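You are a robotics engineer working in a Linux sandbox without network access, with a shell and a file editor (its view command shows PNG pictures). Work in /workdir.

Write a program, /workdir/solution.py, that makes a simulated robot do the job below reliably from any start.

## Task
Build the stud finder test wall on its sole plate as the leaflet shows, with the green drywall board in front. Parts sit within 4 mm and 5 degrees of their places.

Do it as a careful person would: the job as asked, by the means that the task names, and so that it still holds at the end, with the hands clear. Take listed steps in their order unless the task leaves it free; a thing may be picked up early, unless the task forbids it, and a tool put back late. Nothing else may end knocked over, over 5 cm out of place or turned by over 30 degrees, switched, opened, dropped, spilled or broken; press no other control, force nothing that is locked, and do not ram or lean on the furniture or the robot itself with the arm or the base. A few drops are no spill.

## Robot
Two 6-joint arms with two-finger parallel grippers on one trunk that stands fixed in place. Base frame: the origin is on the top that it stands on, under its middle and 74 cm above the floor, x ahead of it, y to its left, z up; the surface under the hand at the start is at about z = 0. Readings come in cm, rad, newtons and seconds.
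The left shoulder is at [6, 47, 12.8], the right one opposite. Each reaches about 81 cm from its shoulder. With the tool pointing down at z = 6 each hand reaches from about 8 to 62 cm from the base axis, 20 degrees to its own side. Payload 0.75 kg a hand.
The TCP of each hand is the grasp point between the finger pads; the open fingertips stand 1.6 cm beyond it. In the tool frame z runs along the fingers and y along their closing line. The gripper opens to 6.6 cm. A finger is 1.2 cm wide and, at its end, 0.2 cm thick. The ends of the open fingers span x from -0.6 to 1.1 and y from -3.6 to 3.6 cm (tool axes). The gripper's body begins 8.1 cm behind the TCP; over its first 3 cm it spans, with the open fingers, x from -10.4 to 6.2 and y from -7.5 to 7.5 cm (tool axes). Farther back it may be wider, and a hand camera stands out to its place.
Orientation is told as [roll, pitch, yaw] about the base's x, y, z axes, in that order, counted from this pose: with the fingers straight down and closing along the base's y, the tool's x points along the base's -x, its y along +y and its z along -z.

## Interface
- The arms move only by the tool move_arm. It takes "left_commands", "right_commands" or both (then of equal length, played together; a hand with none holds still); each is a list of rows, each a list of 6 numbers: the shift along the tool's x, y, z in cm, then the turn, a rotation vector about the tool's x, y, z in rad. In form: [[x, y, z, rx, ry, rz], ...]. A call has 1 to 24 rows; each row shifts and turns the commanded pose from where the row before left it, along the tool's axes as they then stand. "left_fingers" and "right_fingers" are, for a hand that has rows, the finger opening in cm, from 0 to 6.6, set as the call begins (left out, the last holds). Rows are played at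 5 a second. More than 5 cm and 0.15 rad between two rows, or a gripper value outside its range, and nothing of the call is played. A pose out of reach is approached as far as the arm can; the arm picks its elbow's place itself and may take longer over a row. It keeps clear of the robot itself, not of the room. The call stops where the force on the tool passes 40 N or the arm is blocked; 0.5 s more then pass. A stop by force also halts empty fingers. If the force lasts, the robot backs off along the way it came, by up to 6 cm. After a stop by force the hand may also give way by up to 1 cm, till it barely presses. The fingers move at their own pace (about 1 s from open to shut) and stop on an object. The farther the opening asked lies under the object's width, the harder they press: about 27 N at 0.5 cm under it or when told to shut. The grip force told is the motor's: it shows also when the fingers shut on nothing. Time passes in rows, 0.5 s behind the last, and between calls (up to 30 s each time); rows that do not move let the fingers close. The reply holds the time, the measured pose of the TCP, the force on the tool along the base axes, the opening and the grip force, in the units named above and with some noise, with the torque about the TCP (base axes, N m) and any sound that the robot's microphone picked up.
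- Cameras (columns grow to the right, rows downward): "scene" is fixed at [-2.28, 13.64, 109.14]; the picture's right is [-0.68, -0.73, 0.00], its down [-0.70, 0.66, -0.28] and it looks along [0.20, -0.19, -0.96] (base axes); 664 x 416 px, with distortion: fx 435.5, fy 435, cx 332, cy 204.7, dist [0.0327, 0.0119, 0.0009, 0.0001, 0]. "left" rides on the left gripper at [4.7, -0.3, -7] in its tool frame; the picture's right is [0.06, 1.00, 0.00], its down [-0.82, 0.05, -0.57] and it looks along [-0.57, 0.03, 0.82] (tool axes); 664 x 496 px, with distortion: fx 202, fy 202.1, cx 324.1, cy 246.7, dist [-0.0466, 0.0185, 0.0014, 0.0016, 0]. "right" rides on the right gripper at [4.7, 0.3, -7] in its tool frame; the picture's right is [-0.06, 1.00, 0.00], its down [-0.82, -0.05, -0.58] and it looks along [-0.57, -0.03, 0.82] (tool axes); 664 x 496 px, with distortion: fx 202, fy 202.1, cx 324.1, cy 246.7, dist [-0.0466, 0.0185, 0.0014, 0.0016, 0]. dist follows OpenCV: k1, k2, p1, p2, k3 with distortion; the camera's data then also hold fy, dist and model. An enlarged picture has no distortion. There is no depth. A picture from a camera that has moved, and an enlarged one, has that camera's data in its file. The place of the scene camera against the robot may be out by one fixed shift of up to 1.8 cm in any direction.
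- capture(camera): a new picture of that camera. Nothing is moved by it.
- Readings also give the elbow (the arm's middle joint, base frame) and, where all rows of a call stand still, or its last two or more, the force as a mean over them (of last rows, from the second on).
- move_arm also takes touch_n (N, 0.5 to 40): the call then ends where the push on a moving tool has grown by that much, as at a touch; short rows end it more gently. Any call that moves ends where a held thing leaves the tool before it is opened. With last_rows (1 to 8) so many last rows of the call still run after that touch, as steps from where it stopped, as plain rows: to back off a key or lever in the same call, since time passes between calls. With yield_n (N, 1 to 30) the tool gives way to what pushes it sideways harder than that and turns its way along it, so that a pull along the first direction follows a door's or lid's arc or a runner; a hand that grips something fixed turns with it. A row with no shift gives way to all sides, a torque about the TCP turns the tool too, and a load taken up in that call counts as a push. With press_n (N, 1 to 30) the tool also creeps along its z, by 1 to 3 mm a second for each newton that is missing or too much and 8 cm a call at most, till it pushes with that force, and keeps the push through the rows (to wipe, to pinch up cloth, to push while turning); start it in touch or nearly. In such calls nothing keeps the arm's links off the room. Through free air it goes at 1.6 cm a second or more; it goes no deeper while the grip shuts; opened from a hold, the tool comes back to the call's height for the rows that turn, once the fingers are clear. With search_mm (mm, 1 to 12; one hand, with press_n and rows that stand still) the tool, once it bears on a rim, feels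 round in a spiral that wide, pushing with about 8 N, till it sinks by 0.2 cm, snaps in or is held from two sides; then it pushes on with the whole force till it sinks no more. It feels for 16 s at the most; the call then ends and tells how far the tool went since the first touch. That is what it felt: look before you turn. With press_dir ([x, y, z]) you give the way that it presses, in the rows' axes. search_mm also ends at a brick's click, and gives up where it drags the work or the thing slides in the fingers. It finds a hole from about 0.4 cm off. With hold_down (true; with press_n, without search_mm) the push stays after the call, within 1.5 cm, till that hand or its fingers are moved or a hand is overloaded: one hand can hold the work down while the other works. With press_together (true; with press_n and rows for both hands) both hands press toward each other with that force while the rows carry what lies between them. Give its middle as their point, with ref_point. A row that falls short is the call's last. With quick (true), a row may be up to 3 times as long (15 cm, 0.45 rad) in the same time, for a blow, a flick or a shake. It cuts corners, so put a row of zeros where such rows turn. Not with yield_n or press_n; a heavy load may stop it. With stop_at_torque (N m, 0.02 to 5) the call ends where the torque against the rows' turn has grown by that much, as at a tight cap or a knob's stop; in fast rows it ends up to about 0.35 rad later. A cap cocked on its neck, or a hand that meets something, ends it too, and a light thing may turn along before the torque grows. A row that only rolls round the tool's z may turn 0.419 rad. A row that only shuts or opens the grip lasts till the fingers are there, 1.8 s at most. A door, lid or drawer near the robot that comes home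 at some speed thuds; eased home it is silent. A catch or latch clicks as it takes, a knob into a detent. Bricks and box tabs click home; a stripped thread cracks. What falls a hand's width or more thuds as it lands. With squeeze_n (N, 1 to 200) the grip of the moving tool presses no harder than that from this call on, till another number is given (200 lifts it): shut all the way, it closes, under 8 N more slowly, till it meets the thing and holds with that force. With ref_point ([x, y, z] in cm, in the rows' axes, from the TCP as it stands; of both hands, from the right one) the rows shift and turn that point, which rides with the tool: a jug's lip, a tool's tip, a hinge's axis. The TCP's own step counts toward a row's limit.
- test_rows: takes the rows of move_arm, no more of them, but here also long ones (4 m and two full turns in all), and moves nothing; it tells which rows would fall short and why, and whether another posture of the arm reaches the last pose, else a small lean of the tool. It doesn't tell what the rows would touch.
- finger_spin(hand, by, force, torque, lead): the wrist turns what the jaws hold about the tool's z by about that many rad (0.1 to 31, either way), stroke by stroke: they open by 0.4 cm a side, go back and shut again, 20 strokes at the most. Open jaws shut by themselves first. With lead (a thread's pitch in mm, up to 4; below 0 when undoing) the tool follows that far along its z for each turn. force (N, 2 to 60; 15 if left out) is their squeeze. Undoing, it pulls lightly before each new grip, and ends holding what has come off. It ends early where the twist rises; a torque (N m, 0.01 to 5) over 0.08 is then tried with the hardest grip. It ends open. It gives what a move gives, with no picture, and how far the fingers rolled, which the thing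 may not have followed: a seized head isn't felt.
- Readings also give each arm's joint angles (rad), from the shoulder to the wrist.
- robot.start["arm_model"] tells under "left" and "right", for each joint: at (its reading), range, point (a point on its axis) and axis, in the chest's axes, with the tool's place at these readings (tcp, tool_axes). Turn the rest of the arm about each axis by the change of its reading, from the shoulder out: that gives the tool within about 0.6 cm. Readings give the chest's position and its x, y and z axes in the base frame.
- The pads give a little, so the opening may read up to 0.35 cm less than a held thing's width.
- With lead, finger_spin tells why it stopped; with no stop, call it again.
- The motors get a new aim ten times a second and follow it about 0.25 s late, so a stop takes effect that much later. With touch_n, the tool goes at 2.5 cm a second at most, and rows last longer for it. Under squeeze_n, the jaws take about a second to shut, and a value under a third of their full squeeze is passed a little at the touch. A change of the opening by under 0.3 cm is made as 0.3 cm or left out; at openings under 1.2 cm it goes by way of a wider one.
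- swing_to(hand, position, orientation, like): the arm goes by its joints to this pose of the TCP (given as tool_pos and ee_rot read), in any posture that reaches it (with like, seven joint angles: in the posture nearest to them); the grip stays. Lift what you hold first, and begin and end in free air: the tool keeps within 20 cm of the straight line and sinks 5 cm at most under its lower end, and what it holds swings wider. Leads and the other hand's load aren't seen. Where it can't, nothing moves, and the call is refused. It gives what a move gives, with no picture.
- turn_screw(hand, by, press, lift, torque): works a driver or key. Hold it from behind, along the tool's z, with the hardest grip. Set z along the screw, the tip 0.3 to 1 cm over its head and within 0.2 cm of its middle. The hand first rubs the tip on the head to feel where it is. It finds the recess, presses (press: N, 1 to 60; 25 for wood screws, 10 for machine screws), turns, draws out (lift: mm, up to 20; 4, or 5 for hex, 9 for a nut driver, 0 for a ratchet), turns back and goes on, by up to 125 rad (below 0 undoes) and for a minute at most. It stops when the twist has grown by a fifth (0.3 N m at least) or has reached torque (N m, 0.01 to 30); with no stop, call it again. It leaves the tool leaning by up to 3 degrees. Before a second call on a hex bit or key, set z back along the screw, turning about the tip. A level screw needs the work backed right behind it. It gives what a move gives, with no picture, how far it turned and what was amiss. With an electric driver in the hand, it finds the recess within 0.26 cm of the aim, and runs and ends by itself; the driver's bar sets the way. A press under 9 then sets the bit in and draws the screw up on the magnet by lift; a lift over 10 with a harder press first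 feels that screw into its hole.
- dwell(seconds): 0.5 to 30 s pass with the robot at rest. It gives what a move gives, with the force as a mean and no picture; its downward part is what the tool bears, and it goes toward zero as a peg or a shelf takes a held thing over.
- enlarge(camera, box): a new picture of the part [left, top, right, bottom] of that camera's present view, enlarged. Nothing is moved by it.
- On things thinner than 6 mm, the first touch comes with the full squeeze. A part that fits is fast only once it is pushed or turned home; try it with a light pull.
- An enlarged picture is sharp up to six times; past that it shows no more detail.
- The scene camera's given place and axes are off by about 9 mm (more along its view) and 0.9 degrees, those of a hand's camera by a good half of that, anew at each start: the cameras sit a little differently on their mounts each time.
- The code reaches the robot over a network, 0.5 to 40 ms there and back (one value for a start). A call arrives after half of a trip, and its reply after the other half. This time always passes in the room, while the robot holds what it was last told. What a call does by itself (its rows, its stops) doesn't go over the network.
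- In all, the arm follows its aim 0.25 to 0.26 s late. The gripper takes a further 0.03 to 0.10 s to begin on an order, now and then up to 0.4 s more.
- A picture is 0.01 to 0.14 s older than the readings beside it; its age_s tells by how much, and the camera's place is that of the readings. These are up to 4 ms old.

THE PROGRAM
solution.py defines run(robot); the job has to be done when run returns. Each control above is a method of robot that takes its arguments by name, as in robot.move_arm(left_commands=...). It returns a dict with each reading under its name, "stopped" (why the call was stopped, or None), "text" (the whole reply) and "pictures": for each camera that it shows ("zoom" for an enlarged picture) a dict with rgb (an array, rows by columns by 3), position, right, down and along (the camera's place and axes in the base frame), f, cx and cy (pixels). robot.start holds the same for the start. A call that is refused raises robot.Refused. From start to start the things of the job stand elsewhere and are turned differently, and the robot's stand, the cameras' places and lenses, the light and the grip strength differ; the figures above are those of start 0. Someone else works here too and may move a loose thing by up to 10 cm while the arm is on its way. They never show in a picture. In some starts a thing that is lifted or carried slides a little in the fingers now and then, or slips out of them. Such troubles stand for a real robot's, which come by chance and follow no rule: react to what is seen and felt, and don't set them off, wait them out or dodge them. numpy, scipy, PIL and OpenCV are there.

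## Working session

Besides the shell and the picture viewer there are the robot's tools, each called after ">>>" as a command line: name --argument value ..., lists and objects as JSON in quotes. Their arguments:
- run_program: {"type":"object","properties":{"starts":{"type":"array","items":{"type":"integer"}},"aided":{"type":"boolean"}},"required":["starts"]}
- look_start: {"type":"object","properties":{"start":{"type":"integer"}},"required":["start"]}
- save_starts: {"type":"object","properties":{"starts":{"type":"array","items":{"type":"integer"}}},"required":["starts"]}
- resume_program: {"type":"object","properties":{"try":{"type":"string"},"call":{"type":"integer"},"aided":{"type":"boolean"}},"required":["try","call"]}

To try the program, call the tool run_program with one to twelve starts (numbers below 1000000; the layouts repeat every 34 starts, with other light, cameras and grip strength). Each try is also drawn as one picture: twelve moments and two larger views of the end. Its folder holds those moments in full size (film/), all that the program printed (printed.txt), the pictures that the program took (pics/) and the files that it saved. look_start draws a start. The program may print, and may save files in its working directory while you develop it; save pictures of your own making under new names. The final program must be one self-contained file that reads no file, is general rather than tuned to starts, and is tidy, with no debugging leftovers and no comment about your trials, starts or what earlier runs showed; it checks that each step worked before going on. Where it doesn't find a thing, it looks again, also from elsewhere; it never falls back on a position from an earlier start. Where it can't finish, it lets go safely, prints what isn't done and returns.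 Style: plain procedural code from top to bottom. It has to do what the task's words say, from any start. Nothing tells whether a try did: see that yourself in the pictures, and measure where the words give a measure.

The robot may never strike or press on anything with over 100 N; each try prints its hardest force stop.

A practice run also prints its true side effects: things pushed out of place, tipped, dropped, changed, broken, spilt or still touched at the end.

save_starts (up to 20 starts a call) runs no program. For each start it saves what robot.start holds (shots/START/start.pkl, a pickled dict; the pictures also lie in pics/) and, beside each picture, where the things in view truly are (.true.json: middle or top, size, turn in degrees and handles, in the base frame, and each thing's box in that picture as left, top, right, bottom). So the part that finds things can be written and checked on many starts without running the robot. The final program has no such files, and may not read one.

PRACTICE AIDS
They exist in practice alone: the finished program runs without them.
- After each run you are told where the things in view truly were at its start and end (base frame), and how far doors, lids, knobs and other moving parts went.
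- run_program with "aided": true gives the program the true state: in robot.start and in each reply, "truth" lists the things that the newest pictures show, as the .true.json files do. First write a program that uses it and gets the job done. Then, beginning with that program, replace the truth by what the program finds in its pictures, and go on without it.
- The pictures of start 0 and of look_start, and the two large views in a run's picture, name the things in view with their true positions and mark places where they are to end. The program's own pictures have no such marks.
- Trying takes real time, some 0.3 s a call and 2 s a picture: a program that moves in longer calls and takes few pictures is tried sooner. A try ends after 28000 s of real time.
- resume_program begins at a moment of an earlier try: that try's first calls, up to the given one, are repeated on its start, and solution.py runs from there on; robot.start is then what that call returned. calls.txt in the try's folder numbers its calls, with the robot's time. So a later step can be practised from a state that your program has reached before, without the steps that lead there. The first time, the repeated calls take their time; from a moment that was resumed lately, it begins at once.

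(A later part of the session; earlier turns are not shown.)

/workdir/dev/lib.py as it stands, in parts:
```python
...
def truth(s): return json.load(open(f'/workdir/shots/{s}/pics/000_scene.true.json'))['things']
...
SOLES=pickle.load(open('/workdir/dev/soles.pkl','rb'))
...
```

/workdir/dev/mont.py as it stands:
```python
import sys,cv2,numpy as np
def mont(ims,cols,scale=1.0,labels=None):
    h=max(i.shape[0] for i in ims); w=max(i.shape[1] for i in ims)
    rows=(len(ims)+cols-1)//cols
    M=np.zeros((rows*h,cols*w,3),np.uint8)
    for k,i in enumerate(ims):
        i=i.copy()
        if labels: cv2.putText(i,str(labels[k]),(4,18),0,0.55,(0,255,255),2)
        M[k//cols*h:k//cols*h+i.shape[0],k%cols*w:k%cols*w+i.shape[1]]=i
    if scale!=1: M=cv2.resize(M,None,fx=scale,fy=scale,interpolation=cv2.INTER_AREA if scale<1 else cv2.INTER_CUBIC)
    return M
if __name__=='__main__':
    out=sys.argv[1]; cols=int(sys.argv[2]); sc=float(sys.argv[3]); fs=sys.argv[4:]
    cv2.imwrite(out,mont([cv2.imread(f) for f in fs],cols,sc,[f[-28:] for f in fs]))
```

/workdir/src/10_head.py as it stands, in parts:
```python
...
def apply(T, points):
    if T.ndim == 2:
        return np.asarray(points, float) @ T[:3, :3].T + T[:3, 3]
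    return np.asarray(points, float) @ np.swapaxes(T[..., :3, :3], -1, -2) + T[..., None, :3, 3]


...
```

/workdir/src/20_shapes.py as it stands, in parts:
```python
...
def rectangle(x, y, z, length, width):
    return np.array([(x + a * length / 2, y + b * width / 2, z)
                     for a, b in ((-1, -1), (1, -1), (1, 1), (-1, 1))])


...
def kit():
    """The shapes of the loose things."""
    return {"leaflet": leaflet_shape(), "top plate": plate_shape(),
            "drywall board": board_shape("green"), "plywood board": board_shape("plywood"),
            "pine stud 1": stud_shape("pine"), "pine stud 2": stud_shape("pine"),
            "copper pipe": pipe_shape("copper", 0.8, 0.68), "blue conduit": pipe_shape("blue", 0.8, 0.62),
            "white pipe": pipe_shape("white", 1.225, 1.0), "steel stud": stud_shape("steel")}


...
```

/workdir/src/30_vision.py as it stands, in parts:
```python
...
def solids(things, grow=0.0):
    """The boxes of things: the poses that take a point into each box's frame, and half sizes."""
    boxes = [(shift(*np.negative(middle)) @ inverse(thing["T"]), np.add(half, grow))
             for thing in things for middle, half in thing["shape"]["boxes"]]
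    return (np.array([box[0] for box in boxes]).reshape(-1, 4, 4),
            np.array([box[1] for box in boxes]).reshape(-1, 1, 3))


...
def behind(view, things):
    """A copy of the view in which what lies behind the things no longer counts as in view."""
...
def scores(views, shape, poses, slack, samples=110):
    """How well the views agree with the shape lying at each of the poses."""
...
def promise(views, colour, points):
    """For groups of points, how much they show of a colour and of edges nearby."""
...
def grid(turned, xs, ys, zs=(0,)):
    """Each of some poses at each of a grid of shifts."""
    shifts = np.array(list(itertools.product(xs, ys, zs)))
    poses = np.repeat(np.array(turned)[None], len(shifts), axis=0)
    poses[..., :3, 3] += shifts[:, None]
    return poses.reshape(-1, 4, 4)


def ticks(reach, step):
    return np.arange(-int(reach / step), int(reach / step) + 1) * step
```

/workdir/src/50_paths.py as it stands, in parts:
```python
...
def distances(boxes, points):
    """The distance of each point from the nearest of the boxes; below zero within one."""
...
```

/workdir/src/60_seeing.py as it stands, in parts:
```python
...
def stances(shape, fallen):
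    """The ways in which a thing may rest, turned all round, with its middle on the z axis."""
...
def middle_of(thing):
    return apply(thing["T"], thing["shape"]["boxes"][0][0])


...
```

```bash
cd /workdir && cat src/50_paths.py src/60_seeing.py
```

```text
# ---------------------------------------------------------------- paths

def surface(boxes, spacing):
    """Points on the faces of boxes."""
    points = []
    for middle, half in boxes:
        marks = [np.linspace(-1, 1, int(np.ceil(2 * abs(h) / spacing)) + 1) for h in half]
        lattice = np.array(list(itertools.product(*marks)))
        points.append(middle + lattice[(abs(lattice) == 1).any(1)] * half)
    return np.vstack(points)


def obstacles(world, hand, without=()):
    """Boxes for the room, the robot, and the things that this hand does not hold."""
    things = [thing for name, thing in world["things"].items()
              if name not in without and thing.get("hand") != hand]
    left, right = (max([57] + [side * thing["T"][1, 3] + 22 for thing in things]) for side in (1, -1))
    room = solid(np.eye(4), (-99, 99, -99, 99, -99, 0), (-99, 99, left, 199, 0, 99),
                 (-99, 99, -199, -right, 0, 99), (-6, 6, -6, 6, 0, 7), (-16, 3, -3, 3, 0, 60),
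                 (-25, 3, -10, 10, 50, 80), (-12, 16, 37, 57, 0, 10), (-12, 16, -57, -37, 0, 10))
    return solids(things + [room] + arm_solids(world["arms"][OTHER[hand]]))


def outline_of_hand(world, hand, opening):
    """Points on the hand and on what it holds, in the tool frame."""
    points = [surface(hand_solid(None, opening)["shape"]["boxes"], 2.4)]
    points += [apply(thing["grip"], surface(thing["shape"]["boxes"], 2.0))
               for thing in world["things"].values() if thing.get("hand") == hand]
    return np.vstack(points)


def distances(boxes, points):
    """The distance of each point from the nearest of the boxes; below zero within one."""
    middle = (points.min(0) + points.max(0)) / 2
    away = np.linalg.norm(np.maximum(abs(apply(boxes[0], middle[None])) - boxes[1], 0), axis=-1)[:, 0]
    near = away <= max(away.min(), np.linalg.norm(points - middle, axis=1).max() + 9)
    outside = abs(apply(boxes[0][near], points)) - boxes[1][near]
    return (np.linalg.norm(np.maximum(outside, 0), axis=-1) + np.minimum(outside.max(-1), 0)).min(0)


def clearance(arm, q, points, boxes):
    """The gap between the boxes and the arm with the points on its hand, at readings q."""
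    upper, fore, tool = true_links(arm, q)
    bones = np.vstack([apply(upper, [(-2, 0, z) for z in (16, 21, 26, 31)]),
                       apply(fore, [(0, 0, z) for z in range(4, 31, 4)])])
    return min(distances(boxes, apply(tool, points)).min(), distances(boxes, bones).min() - 4.5)


def bearings(hand, T):
    """A tool pose as azimuth, radius and height about the shoulder, then yaw, lean and tilt."""
    x, y = T[:2, 3] - SHOULDERS[hand][:2]
    yaw, pitch, tilt = Rotation.from_matrix((T @ DOWN)[:3, :3]).as_euler("ZYX")
    azimuth = np.arctan2(y, x)
    return np.array([azimuth, np.hypot(x, y), T[2, 3], wrap(yaw - azimuth), -pitch, tilt])


def from_bearings(hand, u):
    azimuth, radius, height, yaw, lean, tilt = np.moveaxis(np.asarray(u, float), -1, 0)
    T = spin(2, azimuth + yaw) @ spin(1, -lean) @ spin(0, tilt) @ DOWN
    T[..., :3, 3] = np.stack([radius * np.cos(azimuth), radius * np.sin(azimuth), height], -1)
    T[..., :2, 3] += SHOULDERS[hand][:2]
    return T


def span(a, b):
    return np.linalg.norm((b - a) * (45, 1, 1, 12, 15, 15), axis=-1)


def route(world, hand, goal, opening):
    """Legs of joint angles that take the tool to the goal, with what it holds kept upright."""
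    arm = world["arms"][hand]
    boxes, points = obstacles(world, hand), outline_of_hand(world, hand, opening)
    ends = np.array([bearings(hand, tool_of(arm)), bearings(hand, goal)])
    end_joints = [arm["q"], joints_for(arm, goal)]
    if np.isnan(end_joints[1]).any():
        raise Trouble(f"the {hand} arm cannot reach")
    end_gaps = np.array([clearance(arm, q, points, boxes) for q in end_joints])

    def leg(a, b, margin):
        """The joints from a to b, if the gaps on the way keep to the margin or widen towards it."""
        u = np.linspace(a, b, int(span(a, b) / 2) + 3)
        path = joints_for(arm, from_bearings(hand, u))
        path[span(u, ends[0]) < 1e-6] = arm["q"]
        if not (abs(np.diff(path, axis=0)) < 0.6).all():
            return None
        needed = np.minimum(margin, (end_gaps - 0.25 + 0.07 * margin * span(u[:, None], ends)).min(1))
        order = np.argsort(np.arange(len(u)) * 0.618 % 1)
        return path if all(clearance(arm, path[i], points, boxes) >= needed[i] for i in order) else None

    random = np.random.default_rng(0)
    for margin in (4.0, 2.5, 1.2):
        direct = leg(*ends, margin)
        if direct is not None:
            return [direct]
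        vias = []
        for end, far in (ends, ends[::-1]):
            tries = end + random.uniform((-0.35, -18, -2, -0.3, 0, 0), (0.35, 4, 24, 0.3, 0, 0), (70, 6))
            tries[::2] = end + (tries[::2] - end) * (0.1, 0.6, 1, 0, 0, 0)
            tries = sorted(tries, key=lambda via: span(end, via) + span(via, far))
            vias.append([end] + [via for via in tries if leg(end, via, margin) is not None][:24])
        ways = [[ends[0], a, b, ends[1]] for a, b in itertools.product(*vias)]
        for way in sorted(ways, key=lambda way: span(np.array(way[1:]), np.array(way[:-1])).sum()):
            if leg(way[1], way[2], margin) is not None:
                legs = [leg(a, b, margin) for a, b in zip(way, way[1:]) if span(a, b) > 1e-6]
                if all(path is not None for path in legs):
                    return legs
    raise Trouble(f"no free way for the {hand} arm")


def travel(world, hand, goal, opening=None):
    arm = world["arms"][hand]
    legs = route(world, hand, goal, max(arm["opening"], opening or 0))
    if not arm["in_step"]:
        swing(world, hand, arm["q"] - droop(arm["q"]))
    for path in legs:
        aims = pace(hand, np.vstack([arm["aim"], path[1:] - droop(path[1:])]), 3.6)
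        play(world, hand, np.vstack([aims] + [aims[-1]] * 2 * (path is legs[-1])), opening)


def station(hand, inward, radius, height, lean):
    """A pose with the hand turned inward, by that many degrees, from straight ahead."""
    return from_bearings(hand, (-SIDE[hand] * inward * DEG, radius, height, 0, lean * DEG, 0))


def park(world, hand):
    travel(world, hand, station(hand, 25, 18, 34, 3), WIDE_OPEN)


# ---------------------------------------------------------------- finding things

def camera_pose(picture):
    left, _, right = np.linalg.svd(np.stack([picture[k] for k in ("right", "down", "along")], 1))
    return pose(left @ right, picture["position"])


def calibrate_mount(arm, start):
    """Find where the hand's camera sits against the fingers, which it always has in view."""
    hand, picture = arm["hand"], start["pictures"][arm["hand"]]
    arm["told mount"] = inverse(read_tool(start, hand)) @ camera_pose(picture)
    view = new_view(picture, hand, np.eye(4), 1e-10 * np.eye(6), arm["told mount"])
    shape = fingers_shape(arm["opening"])
    poses = grid([np.eye(4)], ticks(1.4, 0.2), ticks(1.4, 0.2), ticks(1.8, 0.2))
    fingers = dict(shape=shape, hand=hand, grip=poses[scores([view], shape, poses, 3).argmax()])
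    fit([view], {"fingers": fingers}, {"fingers": [0.5] * 3 + [0.4 * DEG] * 3}, (8, 5, 3, 2))
    arm["mount"] = inverse(fingers["grip"]) @ arm["told mount"]


def view_from(arm, picture):
    view = new_view(picture, arm["hand"], None, None, arm["mount"])
    view["q"] = solve(arm["hand"], camera_pose(picture) @ inverse(arm["told mount"]))
    mask_fingers(view, arm["opening"])
    expect(arm, view)
    return view


def look(world, hand):
    return view_from(world["arms"][hand], world["robot"].capture(camera=hand)["pictures"][hand])


def agreement(thing):
    """The share of a thing's edge samples that the last fit matched."""
    return thing["matched"] / (thing["seen"] + 6)


def upright(thing):
    return thing["T"][2, 2] > np.cos(15 * DEG)


def resting_spread(thing):
    """How far off a rough guess at a loose thing may be, in its own frame."""
    kind = thing["shape"]["kind"]
    up = abs(thing["T"][2, :3]) > 0.7
    spread = np.r_[np.where(up, 0.03, 1.5), np.where(up, 10 * DEG, 1e-4)]
    if upright(thing) and kind in ("pipe", "board"):
        spread[3:5] = 4 * DEG, 4 * DEG if kind == "pipe" else 0.2 * DEG
    return spread


def sole_in(view, xs, ys, yaws):
    """Search one view for the sole plate."""
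    shape = sole_shape()
    poses = grid([flat(0, 0, 0, yaw) for yaw in yaws], xs, ys)
    trials = []
    for i in np.argsort(-scores([view], shape, poses, 3, 60))[:4]:
        sole, copy = dict(shape=shape, T=poses[i]), dict(view)
        fit([copy], {"sole": sole}, {"sole": [9, 9, 1e-3, 1e-4, 1e-4, 0.5]}, (8, 5, 3, 2))
        trials.append(dict(sole, relative=inverse(sole["T"]) @ copy["T"]))
    best = max(trials, key=lambda sole: sole["matched"])
    return best if best["matched"] > 130 and agreement(best) > 0.7 else None


def find_sole(world, views):
    """Settle where the sole plate is, and let it correct the arms and their views."""
    sightings = [None] * len(views)
    for i in list(range(len(views))) * 2:
        found = [sole["T"] for sole in sightings if sole]
        if found and not sightings[i]:
            x, y = found[0][:2, 3]
            sightings[i] = sole_in(views[i], x + ticks(9, 0.8), y + ticks(9, 0.8),
                                   yaw_of(found[0]) + ticks(15 * DEG, 5 * DEG))
        elif not found:
            sightings[i] = sole_in(views[i], np.arange(12, 50, 0.9), ticks(35, 0.9),
                                   ticks(48 * DEG, 6 * DEG) - 90 * DEG)
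    means = [np.mean([sole["T"] for sole, view in zip(sightings, views)
                      if sole and view["hand"] == hand] or np.nan, axis=0) for hand in HANDS]
    if any(np.isnan(mean).any() for mean in means):
        return False
    mean = np.mean(means, axis=0)
    sole = world["things"]["sole plate"] = dict(shape=sole_shape(), T=flat(*mean[:3, 3], yaw_of(mean)))
    now = {hand: arm["q"] for hand, arm in world["arms"].items()}
    for view, sighting in sorted(zip(views, sightings), key=lambda pair: not pair[1]):
        arm = world["arms"][view["hand"]]
        take_reading(arm, view["q"])
        expect(arm, view)
        if sighting:
            view["T"] = sole["T"] @ sighting["relative"]
            fit([view], {"sole plate": sole}, {}, (3, 2))
            learn(arm, view)
            view["prior"], view["cov"] = view["T"], view["fitted"]
    for hand, arm in world["arms"].items():
        take_reading(arm, now[hand])
    return True


def stances(shape, fallen):
    """The ways in which a thing may rest, turned all round, with its middle on the z axis."""
    kind, (middle, half) = shape["kind"], shape["boxes"][0]
    if fallen:
        ways = {"stud": [(spin(1, 90 * DEG), half[0], 180, 10), (spin(0, 90 * DEG), half[1], 180, 10)],
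                "pipe": [(spin(1, 90 * DEG), half[0], 90, 6)],
                "board": [(spin(0, 90 * DEG), half[1], 180, 6)]}.get(kind, [])
    else:
        ways = {"stud": [(np.eye(4), half[2], 90, 15)],
                "plate": [(np.eye(4), half[2], 180, 6)],
                "pipe": [(spin(1, tilt * DEG), half[2] + 0.6, 180, step)
                         for tilt, step in ((0, 360), (4, 60), (8, 36))],
                "board": [(spin(0, tilt * DEG), half[2] + 0.8, 90, 6) for tilt in (-7, 0, 7)],
                "leaflet": [(np.eye(4), half[2], 48, 4)]}[kind]
    return [flat(0, 0, height, (yaw - 90) * DEG) @ T @ shift(*np.negative(middle))
            for T, height, reach, step in ways for yaw in np.arange(-reach, reach, step)]


def middle_of(thing):
    return apply(thing["T"], thing["shape"]["boxes"][0][0])


def search(world, name, views, around=None, fallen=False):
    """Look for a thing in views: within reach of the arms, or around where it was."""
    shape = kit()[name]
    turned = stances(shape, fallen)
    others = [thing for key, thing in world["things"].items() if name not in key]
    views = [behind(view, [thing for thing in others if thing["shape"].get("kind") != "leaflet"])
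             for view in views]
    step = 1.6 if shape["kind"] == "leaflet" else 0.7
    xs, ys = np.arange(-12, 66, step), ticks(72, step)
    if around is not None:
        xs, ys = around[0] + ticks(13, step), around[1] + ticks(13, step)
    spots = grid([np.eye(4)], xs, ys)[:, :3, 3]
    height = apply(turned[0], shape["boxes"][0][0])[2]
    spots = spots[distances(solids(others), spots + (0, 0, height + 0.5)) > 0.3]
    core = [(0, 0, height * share) for share in (0.6, 0.9, 1.2, 1.5, 1.8)]
    if shape["kind"] == "plate":
        core = rectangle(0, 0, 1.8, 2.8, 2.8)
    elif shape["kind"] == "leaflet":
        spots, core = spots[spots[:, 0] > 30], rectangle(0, 0, 13, 4, 20)
    spots = spots[np.argsort(-promise(views, shape["colour"], spots[:, None] + core))[:600]]
    poses = np.concatenate([grid(turned, [x], [y]) for x, y, _ in spots[:24000 // len(turned)]])
    score = scores(views, shape, poses, 2.5, 50)
    middles, trials = apply(poses, [shape["boxes"][0][0]])[:, 0], []
    for _ in range(3):
        best = score.argmax()
        score[np.linalg.norm(middles - middles[best], axis=1) < 3] = -np.inf
        pivot = shift(*middles[best])
        turns = [pivot @ spin(2, yaw * DEG) @ inverse(pivot) @ poses[best] for yaw in (-6, -2, 0, 2, 6)]
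        near = grid(turns, ticks(0.7, 0.3), ticks(0.7, 0.3))
        thing = dict(shape=shape, T=near[scores(views, shape, near, 1.5).argmax()])
        fit([dict(view) for view in views], {name: thing}, {name: resting_spread(thing)}, (4, 3, 2), others)
        thing["score"] = scores(views, shape, thing["T"][None], 1.5)[0]
        trials.append(thing)
    return trials
```

```bash
cd /workdir && cat dev/lib.py dev/mock.py dev/sv.py dev/se1.py dev/col.py dev/x_survey.py dev/debug.py dev/build.sh dev/plot.py; ls runs shots | head -80; ls /tmp/*.pkl
```

```text
import sys,glob,pickle,json,time
sys.path.insert(0,'/workdir/dev')
for _f in sorted(glob.glob('/workdir/src/*.py')): exec(compile(open(_f).read(),_f,'exec'))
from mont import mont
np.set_printoptions(precision=2,suppress=True,linewidth=200)
def loadlog(f):
    L=pickle.load(open(f,'rb'))
    for d in L:
        for p in d.get('pics',{}).values(): p['rgb']=cv2.imdecode(np.frombuffer(p['rgb'],np.uint8),1)[:,:,::-1].copy()
    return L
def loadpic(f):
    c=json.load(open(f[:-4]+'.json')); c['rgb']=cv2.imread(f)[:,:,::-1].copy(); return c
def camT(c):
    U,_,V=np.linalg.svd(np.stack([c['right'],c['down'],c['along']],1)); return pose(U@V,c['position'])
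def toolT(r,h): return pose(Rotation.from_euler('xyz',r[h+'_ee_rot']).as_matrix()@np.diag([-1.,1,-1]),r[h+'_tool_pos'])
def overlay(view,things,s=2,box=None,blockers=()):
    im=view['image'].clip(0,255).astype(np.uint8)[:,:,::-1].copy(); im[view['depth']==0]//=2; im[view['depth']==0]+=np.uint8((40,0,0))
    im=cv2.resize(im,None,fx=s,fy=s,interpolation=cv2.INTER_CUBIC)
    for t in things:
        f=find_edges(view,t,[o for o in things if o is not t]+list(blockers),2*view.get('zoom',1))
        if not f: continue
        e,w,P,g=edge_errors(view,t,f,1.)
        for u,ok in zip((pixel_of(view,P)+.5)*s-.5,(w>.02)&(abs(e)<.8*view.get('zoom',1))):
            cv2.circle(im,(int(u[0]*16),int(u[1]*16)),int(10+3*s),(0,255,0) if ok else (0,0,255),-1,cv2.LINE_AA,4)
    if box is not None: im=im[int(box[1]*s):int(box[3]*s),int(box[0]*s):int(box[2]*s)]
    return im
def truth(s): return json.load(open(f'/workdir/shots/{s}/pics/000_scene.true.json'))['things']
def start(s): return pickle.load(open(f'/workdir/shots/{s}/start.pkl','rb'))
SOLES=pickle.load(open('/workdir/dev/soles.pkl','rb'))
def true_things(s):
    out={}; k=0
    for t in truth(s%34):
        n=t['name']; c=t['centre']; y=t['yaw']*DEG; z=t['foot_top_z'][0]
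        if n=='pine stud': k+=1; out[f'pine stud {k}']=dict(shape=stud_shape('pine'),T=flat(c[0],c[1],0,y))
        elif n=='steel stud': out[n]=dict(shape=stud_shape('steel'),T=flat(c[0],c[1],0,y))
        elif n=='top plate': out[n]=dict(shape=plate_shape(),T=flat(c[0],c[1],0,y))
        elif n=='copper pipe': out[n]=dict(shape=pipe_shape('copper',.8,.68),T=flat(c[0],c[1],.6,y))
        elif n=='white pipe': out[n]=dict(shape=pipe_shape('white',1.225,1.),T=flat(c[0],c[1],.6,y))
        elif n=='blue conduit': out[n]=dict(shape=pipe_shape('blue',.8,.62),T=flat(c[0],c[1],.6,y))
        elif n=='drywall board': out[n]=dict(shape=board_shape('green'),T=flat(c[0],c[1],.8,y))
        elif n=='plywood board': out[n]=dict(shape=board_shape('plywood'),T=flat(c[0],c[1],.8,y))
        elif 'leaflet' in n: out['leaflet']=dict(shape=leaflet_shape(),T=flat(c[0],c[1],0,y))
    out['sole plate']=dict(shape=sole_shape(),T=flat(*SOLES[s%34],0,-90*DEG))
    return out
# kinematic stand-in for the robot, for checking plans offline
from lib import *
class Mock:
    class Refused(Exception): pass
    def __init__(s,n):
        s.start=start(n%34); s.T={h:read_tool(s.start,h) for h in HANDS}; s.o={h:6.6 for h in HANDS}; s.calls=0; s.rows=0; s.width={}
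    def reply(s):
        s.calls+=1; r=dict(stopped=None,text='')
        for h in HANDS:
            q=solve(h,s.T[h]); T=links(h,q+droop(q))[2]
            r[h+'_tool_pos']=T[:3,3]; r[h+'_ee_rot']=Rotation.from_matrix((T@DOWN)[:3,:3]).as_euler('xyz'); r[h+'_opening']=max(s.o[h],s.width.get(h,0)); r[h+'_wrist_force']=[0,0,0]
        return r
    def swing_to(s,hand,position,orientation,like=None):
        s.T[hand]=pose(Rotation.from_euler('xyz',orientation).as_matrix(),position)@DOWN; return s.reply()
    def move_arm(s,**k):
        for h in HANDS:
            rows=k.get(h+'_commands',[]); assert len(rows)<=24; s.rows+=len(rows)
            for r in rows:
                assert np.linalg.norm(r[:3])<=5 and np.linalg.norm(r[3:])<=.15,r
                s.T[h]=s.T[h]@twist(np.array(r))
            if h+'_fingers' in k: s.o[h]=k[h+'_fingers']
        return s.reply()
    def capture(s,camera): return dict(pictures=s.start['pictures'])
from lib import *
def load_survey(d):
    s=int(d.split('start')[-1]); st=dict(start(s%34)); st['pictures']={h:loadpic(f'{d}/pics/000_{h}.png') for h in HANDS}
    w=dict(arms={h:new_arm(h) for h in HANDS},things={}); note(w,st)
    for a in w['arms'].values(): calibrate_mount(a,st)
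    fs=[f for f in sorted(glob.glob(d+'/pics/*.png')) if '/000_' not in f][:8]
    views=[view_from(w['arms'][f[:-4].split('_')[-1]],loadpic(f)) for f in fs]
    return s,w,views
if __name__=='__main__':
    out={}
    for d in sorted(glob.glob('/workdir/runs/011_*')):
        s,w,views=load_survey(d); t=time.time(); ok=find_sole(w,views); so=w['things']['sole plate']
        print(s,ok,so['T'][:2,3],yaw_of(so['T'])/DEG,'%.1fs'%(time.time()-t),[int('fitted' in v) for v in views])
        for h,a in w['arms'].items(): e=a['errors']; print('  ',e[:3],e[3:6]/DEG,e[6:12]/DEG,e[18:21],e[21:]/DEG)
        for v in views: v['maps']={}
        out[s]=(w,views)
    pickle.dump(out,open('/tmp/surv.pkl','wb'))
from lib import *
S=pickle.load(open('/tmp/surv.pkl','rb')); GT=pickle.load(open('/tmp/gt.pkl','rb')); ims=[]
for s,(w,views) in S.items():
    out=[]; t0=time.time()
    for n in kit():
        t=time.time(); tr=search(w,n,views); tr.sort(key=lambda t:-t['score']); b=tr[0]
        g=[v for k,v in GT[s].items() if k[:6]==n[:6]]; e=min([np.linalg.norm(middle_of(b)-middle_of(x)) for x in g] or [-1])
        out.append('%s %.1f%s(%.2f/%.2f a%.2f)'%(n[:4],e,'!!' if e>1 else '',b['score'],tr[1]['score'],agreement(b)))
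        if e>2: out.append(str(np.array([scores([v],g[0]['shape'],g[0]['T'][None],2.5)[0] for v in views]))); ims+=[overlay(v,[g[0]],1,(0,0,664,330)) for v in (views[:4] if 'stud' in n else views[4:])]; continue
        w['things'][n]=b
        if n!='leaflet':
            fit(views,{n:b},{n:resting_spread(b)},(4,3,2),[o for o in w['things'].values() if o is not b])
            for v in views: v['prior'],v['cov']=v['T'],v['fitted']
    print(s,'%.0fs'%(time.time()-t0),' '.join(out),flush=True)
if ims: cv2.imwrite('/tmp/m1.png',mont(ims[:16],4,.72))
from lib import *
import collections
S=pickle.load(open('/tmp/surv.pkl','rb')); C=collections.defaultdict(list); ims=[]; GT={}
for s,(w,views) in S.items():
    B=twist(np.mean([a['errors'][:6] for a in w['arms'].values()],0)*[1,1,0,0,0,1]); tt=true_things(s); del tt['sole plate']
    for n,t in tt.items():
        t['T']=B@t['T']
        if n=='leaflet': t['T']=t['T']@flat(0,0,0,0)
        P=grid([t['T']@flat(0,0,0,a*DEG) for a in (-3,0,3)],ticks(2,.4),ticks(2,.4)); sh=dict(t['shape']); sh.pop('skin')
        t['T']=P[scores(views,sh,P,2).argmax()]
    for n,t in tt.items():
        vs=[dict(v) for v in views]; fit(vs,{n:t},{n:resting_spread(t)},(4,3,2),[o for o in tt.values() if o is not t]+[w['things']['sole plate']])
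        for v in views:
            X=apply(inverse(camera_of(v))@t['T'],t['shape']['skin'][:,:3]); N=t['shape']['skin'][:,3:]@(inverse(camera_of(v))@t['T'])[:3,:3].T
            r,c,ok=lookup(v,X); ok&=(N*X).sum(1)<=0; ok&=~hidden(solids([o for o in tt.values() if o is not t]),camera_of(v)[:3,3],apply(t['T'],t['shape']['skin'][:,:3]))
            level=np.log(v['image'].clip(0)+4); tint=level[...,::2]-level[...,1:2]; plain=(abs(tint)<.22).all(-1)&(v['depth']>0)&(level[...,1]>3.8); tint=tint-np.median(tint[plain],0)
            C[n.rstrip('12')].append(np.c_[tint[r,c],v['image'][r,c,1]][ok])
    print(s,' '.join('%s %d/%d'%(n[:5],t['matched'],t['seen']) for n,t in tt.items())); GT[s]=tt
    if s in(0,9): ims+=[overlay(views[i],list(tt.values())+[w['things']['sole plate']],2,(0,0,664,300)) for i in (1,5)]
for n,c in C.items(): c=np.vstack(c); print(n,len(c),np.percentile(c,[10,50,90],axis=0).T.ravel())
cv2.imwrite('/tmp/m1.png',mont(ims,2,.7)); pickle.dump(GT,open('/tmp/gt.pkl','wb'))
def run(robot):
    world = dict(robot=robot, arms={h: new_arm(h) for h in HANDS}, things={})
    note(world, robot.start); log=[]
    for hand, arm in world["arms"].items():
        calibrate_mount(arm, robot.start)
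        swing(world, hand, arm["q"] + (0, -0.22, 0.06, 0, 0.06, 0))
        park(world, hand)
    for hand, arm in world["arms"].items():
        for s in ((75,26,33,-2),(55,20,34,8),(28,31,34,6),(25,18,34,3)):
            travel(world, hand, station(hand,*s)); v=look(world,hand)


# ================================================================ development hooks
import pickle, time, traceback, copy
np.set_printoptions(precision=2, suppress=True, linewidth=200)
#!/bin/bash
# usage: build.sh [extra files appended]
cd /workdir; cat src/*.py "$@" > solution.py; python -m pyflakes solution.py 2>/dev/null; python -c "import ast;ast.parse(open('solution.py').read())"
import numpy as np,cv2
COL=[(0,0,220),(0,150,0),(220,0,0),(0,140,220),(180,0,180),(150,150,0),(0,0,0)]
def plot(series,w=600,h=220,title='',dots=True):
    im=np.full((h,w,3),255,np.uint8); X=np.concatenate([np.asarray(s[0],float) for s in series]); Y=np.concatenate([np.asarray(s[1],float) for s in series])
    x0,x1,y0,y1=X.min(),X.max(),Y.min(),Y.max()+1e-9
    f=lambda x,y:np.int32(np.c_[40+(np.asarray(x)-x0)/(x1-x0)*(w-50),h-15-(np.asarray(y)-y0)/(y1-y0)*(h-30)])
    st=10**np.floor(np.log10((y1-y0)/2)); st*=2 if (y1-y0)/st>10 else 1
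    for y in np.arange(np.ceil(y0/st),np.floor(y1/st)+1)*st:
        p=f([x0,x1],[y,y]); cv2.line(im,tuple(map(int,p[0])),tuple(map(int,p[1])),(215,)*3); cv2.putText(im,'%g'%round(y,4),(2,int(p[0,1])+4),0,.35,(0,0,0))
    for s,c in zip(series,COL):
        p=f(*s[:2])
        if len(s)<3: cv2.polylines(im,[p],False,c,1,cv2.LINE_AA)
        if dots:
            for u in p: cv2.circle(im,tuple(map(int,u)),1,c,-1)
    cv2.putText(im,title+'  x %.3g..%.3g'%(x0,x1),(45,12),0,.4,(0,0,0)); return im
runs:
003_start4
004_start4
005_start4
006_start4
007_start4
008_start0
008_start4
009_start11
009_start7
010_start0
010_start11
010_start12
010_start14
010_start18
010_start25
010_start26
010_start3
010_start7
010_start9
011_start0
011_start11
011_start14
011_start18
011_start3
011_start7
011_start9

shots:
0
1
10
11
12
13
14
15
16
17
18
19
2
20
21
22
23
24
25
26
27
28
29
3
30
31
32
33
34
35
36
37
38
39
4
5
6
7
8
9
/tmp/a1.pkl
/tmp/a2.pkl
/tmp/gt.pkl
/tmp/soles.pkl
/tmp/surv.pkl
```

View /workdir/start0/pics/000_scene.png

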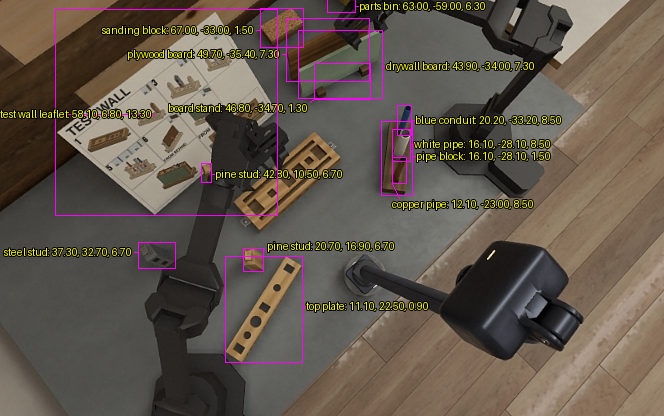

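```bash
cd /workdir/dev && cat > lay.py <<'E'
from lib import *
for s in range(34):
    o=[]
    for t in truth(s):
        n=t['name']; c=t['centre']
        k={'pine stud':'pi','steel stud':'st','top plate':'TP','copper pipe':'cu','white pipe':'wh','blue conduit':'bl','drywall board':'DW','plywood board':'PL','test wall leaflet':'lf'}.get(n)
        if k: o.append('%s %d,%d'%(k,round(c[0]),round(c[1]))+('/%d'%t['yaw'] if k in('TP','DW','pi','st') else ''))
    print(s,'S %d,%d'%tuple(np.round(SOLES[s])),' '.join(sorted(o)))
print([ (t['name'],t['centre'],t.get('size')) for t in truth(0) if t['name'] in ('pipe block','board stand','sanding block','parts bin')])
import collections
c=collections.defaultdict(list)
for s in range(34):
    for t in truth(s): c[t['name']].append(t['centre'])
for n,v in c.items(): v=np.array(v); print(n,len(v),v.min(0),v.max(0))
E
python lay.py
```

```text
0 S 33,-4 DW 44,-34/-104 PL 50,-35 TP 11,22/105 bl 20,-33 cu 12,-23 lf 58,7 pi 21,17/-128 pi 43,10/-111 st 37,33/-95 wh 16,-28
1 S 31,-4 DW 45,-33/-89 PL 51,-33 TP 15,25/7 bl 10,-31 cu 16,-20 lf 59,6 pi 36,29/109 pi 42,9/-88 st 42,35/-124 wh 13,-25
2 S 31,-3 DW 41,-36/-68 PL 47,-34 TP 28,34/-178 bl 17,-26 cu 19,-13 lf 61,2 pi 20,12/-98 pi 43,14/-80 st 40,22/-76 wh 18,-20
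3 S 31,-3 DW 33,-38/-102 PL 39,-39 TP 18,25/-62 bl 20,-34 cu 16,-22 lf 49,6 pi 31,29/-97 pi 33,18/-134 st 31,36/68 wh 18,-28
4 S 32,-8 DW 39,-31/-106 PL 44,-32 TP 13,18/-116 bl 25,-48 cu 19,-36 lf 50,8 pi 25,18/-127 pi 33,15/-43 st 28,30/-112 wh 22,-42
5 S 26,2 DW 30,-27/-102 PL 36,-28 TP 2,24/0 bl 12,-33 cu 16,-20 lf 54,9 pi 19,31/-74 pi 36,21/15 st 28,44/-117 wh 14,-26
6 S 30,-2 DW 42,-35/-56 PL 47,-31 TP 20,33/70 bl 9,-31 cu 16,-19 lf 59,2 pi 39,24/-66 pi 42,11/-49 st 44,30/-61 wh 12,-25
7 S 31,18 DW 30,-20/-92 PL 36,-20 TP 21,50/-77 bl 19,-12 cu 15,1 lf 54,24 pi 21,33/-89 pi 33,43/18 st 30,57/-80 wh 17,-6
8 S 31,-4 DW 37,-24/-124 PL 42,-27 TP 11,20/-82 bl 19,-35 cu 12,-23 lf 56,14 pi 24,18/10 pi 36,18/-99 st 32,37/-97 wh 16,-29
9 S 30,-4 DW 37,-33/-125 PL 42,-37 TP 8,22/49 bl 22,-42 cu 24,-30 lf 56,10 pi 25,18/5 pi 31,25/-71 st 39,37/-83 wh 23,-36
10 S 32,-3 DW 39,-36/-90 PL 45,-35 TP 11,22/-79 bl 16,-28 cu 10,-16 lf 58,2 pi 21,10/-58 pi 38,30/59 st 30,37/-63 wh 13,-22
11 S 31,-14 DW 38,-40/-83 PL 44,-40 TP 20,21/-74 bl 27,-53 cu 26,-40 pi 34,10/-172 pi 42,5/-95 st 40,13/-163 wh 27,-47
12 S 31,18 DW 40,-9/-122 PL 45,-12 TP 20,52/-85 bl 16,-23 cu 22,-11 lf 60,32 pi 21,30/-47 pi 35,51/-100 st 43,49/-150 wh 19,-17
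13 S 32,-3 DW 40,-34/-113 PL 46,-36 TP 12,23/-63 bl 20,-34 cu 14,-23 lf 52,14 pi 24,29/-96 pi 34,18/-80 st 33,34/-67 wh 17,-28
14 S 21,3 DW 26,-33/-85 PL 32,-33 TP -3,27/-31 bl 5,-26 cu 4,-14 lf 45,20 pi 20,22/-136 pi 24,31/-82 st 22,39/-113 wh 5,-20
15 S 26,-9 DW 36,-39/-117 PL 42,-42 TP 3,23/128 bl 14,-32 cu 12,-19 lf 55,2 pi 18,17/-39 pi 23,25/-10 st 36,30/162 wh 13,-25
16 S 27,1 DW 37,-32/-88 PL 43,-32 TP 6,22/-55 bl 10,-24 cu 7,-11 lf 56,19 pi 28,34/-58 pi 36,13/-129 st 34,27/-115 wh 9,-18
17 S 31,2 DW 36,-23/-122 PL 41,-26 TP 9,29/-152 bl 16,-31 cu 9,-20 lf 60,4 pi 25,20/-55 pi 33,34/-79 st 23,41/-115 wh 13,-25
18 S 30,-14 DW 42,-47/-83 PL 48,-46 TP 18,21/59 bl 22,-52 cu 29,-41 lf 55,-9 pi 34,20/-65 pi 41,3/170 st 43,27/52 wh 26,-46
19 S 31,-3 DW 35,-40/-59 PL 40,-37 TP 20,27/-78 bl 14,-30 cu 15,-17 lf 57,2 pi 30,19/-94 pi 34,29/-87 st 40,26/57 wh 15,-24
20 S 31,-4 DW 36,-32/-91 PL 42,-32 TP 9,20/86 bl 18,-28 cu 18,-15 lf 54,16 pi 25,21/-112 pi 39,27/-86 st 35,33/-176 wh 18,-21
21 S 31,-3 DW 39,-34/-84 PL 45,-33 TP 20,25/-89 bl 12,-29 cu 18,-17 lf 52,14 pi 27,16/-154 pi 35,15/-68 st 34,37/-136 wh 15,-23
22 S 31,-3 DW 40,-38/-86 PL 46,-37 TP 14,26/-121 bl 23,-36 cu 28,-24 lf 56,5 pi 27,16/-95 pi 41,12/-108 st 41,25/-104 wh 26,-30
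23 S 22,3 DW 29,-26/-85 PL 35,-26 TP 2,23/-118 bl 6,-28 cu 2,-15 lf 50,16 pi 28,29/-45 pi 33,20/-86 st 15,31/-17 wh 4,-21
24 S 27,-7 DW 39,-37/-98 PL 45,-37 TP 12,25/66 bl 22,-47 cu 18,-34 pi 28,15/-44 pi 29,22/-86 st 26,32/-34 wh 20,-41
25 S 31,7 DW 38,-23/-92 PL 44,-23 TP 10,26/-115 bl 17,-30 cu 25,-20 lf 61,6 pi 25,29/-14 pi 40,25/55 st 46,37/-97 wh 21,-25
26 S 20,-4 DW 28,-35/-80 PL 34,-34 TP 1,21/-119 bl 13,-31 cu 8,-19 lf 44,5 pi 16,16/-29 pi 23,18/-111 st 23,34/-54 wh 10,-25
27 S 31,-7 DW 41,-39/-83 PL 47,-38 TP 24,28/-75 bl 15,-33 cu 13,-20 lf 55,1 pi 20,9/28 pi 35,23/-78 st 46,29/-119 wh 14,-26
28 S 26,2 DW 31,-29/-105 PL 37,-30 TP 15,23/-90 bl 11,-26 cu 6,-14 lf 49,16 pi 22,21/-110 pi 29,26/42 st 28,42/-104 wh 9,-20
29 S 30,-3 DW 36,-32/-83 PL 42,-32 TP 17,24/-116 bl 9,-31 cu 14,-19 lf 55,11 pi 29,16/-80 pi 30,26/-145 st 33,36/-69 wh 11,-25
30 S 31,-3 DW 46,-33/-121 PL 51,-36 TP 13,22/-61 bl 24,-36 cu 29,-24 lf 55,4 pi 27,29/-60 pi 32,19/-67 st 40,32/117 wh 27,-30
31 S 32,-3 DW 39,-32/-92 PL 45,-32 TP 11,26/-114 bl 23,-36 cu 24,-23 lf 58,9 pi 23,26/-66 pi 32,21/-121 st 41,36/122 wh 24,-29
32 S 31,-3 DW 41,-36/-58 PL 46,-33 TP 11,21/70 bl 22,-37 cu 24,-24 lf 58,10 pi 30,23/83 pi 40,23/-76 st 29,35/0 wh 23,-31
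33 S 32,-12 DW 44,-45/-83 PL 49,-44 TP 11,19/98 bl 30,-46 cu 26,-34 pi 20,11/-74 pi 39,5/169 st 31,23/-97 wh 28,-40
[('board stand', [46.8, -34.7, 1.3], [16.4, 11.0, 2.6]), ('pipe block', [16.1, -28.1, 1.5], [19.0, 6.0, 3.0]), ('sanding block', [67.0, -33.0, 1.5], [11.0, 6.2, 3.0]), ('parts bin', [63.0, -59.0, 6.3], [15.0, 23.5, 12.5])]
pine stud 68 [16.2  3.4  6.7] [43.2 51.   6.7]
steel stud 34 [15.4 13.4  6.7] [46.4 56.8  6.7]
top plate 34 [-2.6 18.3  0.9] [28.  52.2  0.9]
copper pipe 34 [  2.4 -41.    8.5] [29.4  0.7  8.5]
white pipe 34 [  4.3 -46.8   8.5] [27.8 -5.6  8.5]
blue conduit 34 [  5.3 -53.3   8.5] [ 29.7 -11.8   8.5]
drywall board 34 [ 26.4 -47.1   7.3] [46.1 -8.8  7.3]
plywood board 34 [ 31.7 -46.4   7.3] [ 51.3 -12.    7.3]
board stand 34 [ 28.7 -46.8   1.3] [ 48.7 -10.4   1.3]
pipe block 34 [  4.3 -46.8   1.5] [27.8 -5.6  1.5]
test wall leaflet 31 [43.8 -8.8 13.3] [61.3 31.8 13.3]
sanding block 28 [ 57.  -43.    1.5] [ 67.  -13.    1.5]
parts bin 12 [ 53.  -64.    6.3] [ 63.  -54.    6.3]
```

```bash
cd /workdir/dev && cat > se2.py <<'E'
from lib import *
S=pickle.load(open('/tmp/surv.pkl','rb')); GT=pickle.load(open('/tmp/gt.pkl','rb'))
for s,(w,views) in S.items():
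    out=[]
    for n in ('steel stud','pine stud 1','white pipe','blue conduit','top plate','drywall board'):
        shape=kit()[n]; g=GT[s][n]; others=[w['things']['sole plate']]+[t for k,t in GT[s].items() if k!=n and list(kit()).index(k)<list(kit()).index(n)]
        vs=[behind(v,[t for t in others if t['shape']['kind']!='leaflet']) for v in views]
        spots=grid([np.eye(4)],np.arange(-12,66,.7),ticks(72,.7))[:,:3,3]
        turned=stances(shape,False); height = apply(turned[0], shape["boxes"][0][0])[2]
        spots = spots[distances(solids(others), spots + (0, 0, height + 0.5)) > 0.3]
        core = [(0, 0, height * share) for share in (0.6, 0.9, 1.2, 1.5, 1.8)]
        if shape["kind"] == "plate": core = rectangle(0, 0, 1.8, 2.8, 2.8)
        p=promise(vs,shape['colour'],spots[:,None]+core); d=np.linalg.norm(spots[:,:2]-middle_of(g)[:2],axis=1)
        out.append('%s rank %d (%.2f/%.2f) sc %.2f'%(n[:5],(p>p[d<.6].max()).sum(),p[d<.6].max(),p.max(),scores(vs,shape,g['T'][None],2.5)[0]))
    print(s,' | '.join(out))
E
python se2.py
```

```text
0 steel rank 3 (1.20/1.23) sc 1.85 | pine  rank 30 (0.87/1.21) sc 1.73 | white rank 165 (0.66/1.00) sc 1.91 | blue  rank 0 (1.00/1.00) sc 2.59 | top p rank 16 (0.90/1.26) sc 1.97 | drywa rank 102 (0.59/1.00) sc 1.70
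11 steel rank 503 (0.90/1.21) sc 0.94 | pine  rank 72 (0.60/1.00) sc 0.81 | white rank 518 (0.65/1.20) sc 0.92 | blue  rank 1147 (-0.30/0.00) sc 0.21 | top p rank 3 (1.38/1.41) sc 3.10 | drywa rank 82 (0.66/1.17) sc 1.55
14 steel rank 2012 (0.61/1.37) sc 1.18 | pine  rank 81 (0.96/1.40) sc 1.82 | white rank 148 (0.68/1.21) sc 1.58 | blue  rank 1 (0.33/0.49) sc 1.19 | top p rank 108 (0.54/1.20) sc 1.25 | drywa rank 58 (0.27/0.74) sc 1.00
18 steel rank 30 (1.12/1.29) sc 1.88 | pine  rank 52 (1.04/1.34) sc 1.81 | white rank 51 (0.60/0.90) sc 1.08 | blue  rank 4 (0.27/0.39) sc 1.00 | top p rank 6 (1.35/1.40) sc 3.18 | drywa rank 88 (0.55/1.19) sc 1.55
3 steel rank 1370 (0.67/1.40) sc 1.60 | pine  rank 19 (1.23/1.40) sc 2.00 | white rank 73 (0.79/1.12) sc 1.96 | blue  rank 0 (0.64/0.64) sc 1.97 | top p rank 5 (1.30/1.50) sc 2.99 | drywa rank 69 (0.81/1.18) sc 1.78
7 steel rank 3403 (0.30/1.25) sc 0.86 | pine  rank 60 (0.86/1.20) sc 1.65 | white rank 33 (0.94/1.04) sc 1.98 | blue  rank 107 (0.44/0.72) sc 1.53 | top p rank 36 (0.75/1.18) sc 1.34 | drywa rank 5 (0.98/1.20) sc 1.79
9 steel rank 37 (1.07/1.19) sc 1.35 | pine  rank 3 (1.17/1.30) sc 1.49 | white rank 130 (0.67/1.11) sc 1.71 | blue  rank 1 (0.14/0.22) sc 0.25 | top p rank 49 (0.83/1.15) sc 1.52 | drywa rank 54 (0.71/0.98) sc 1.63
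```

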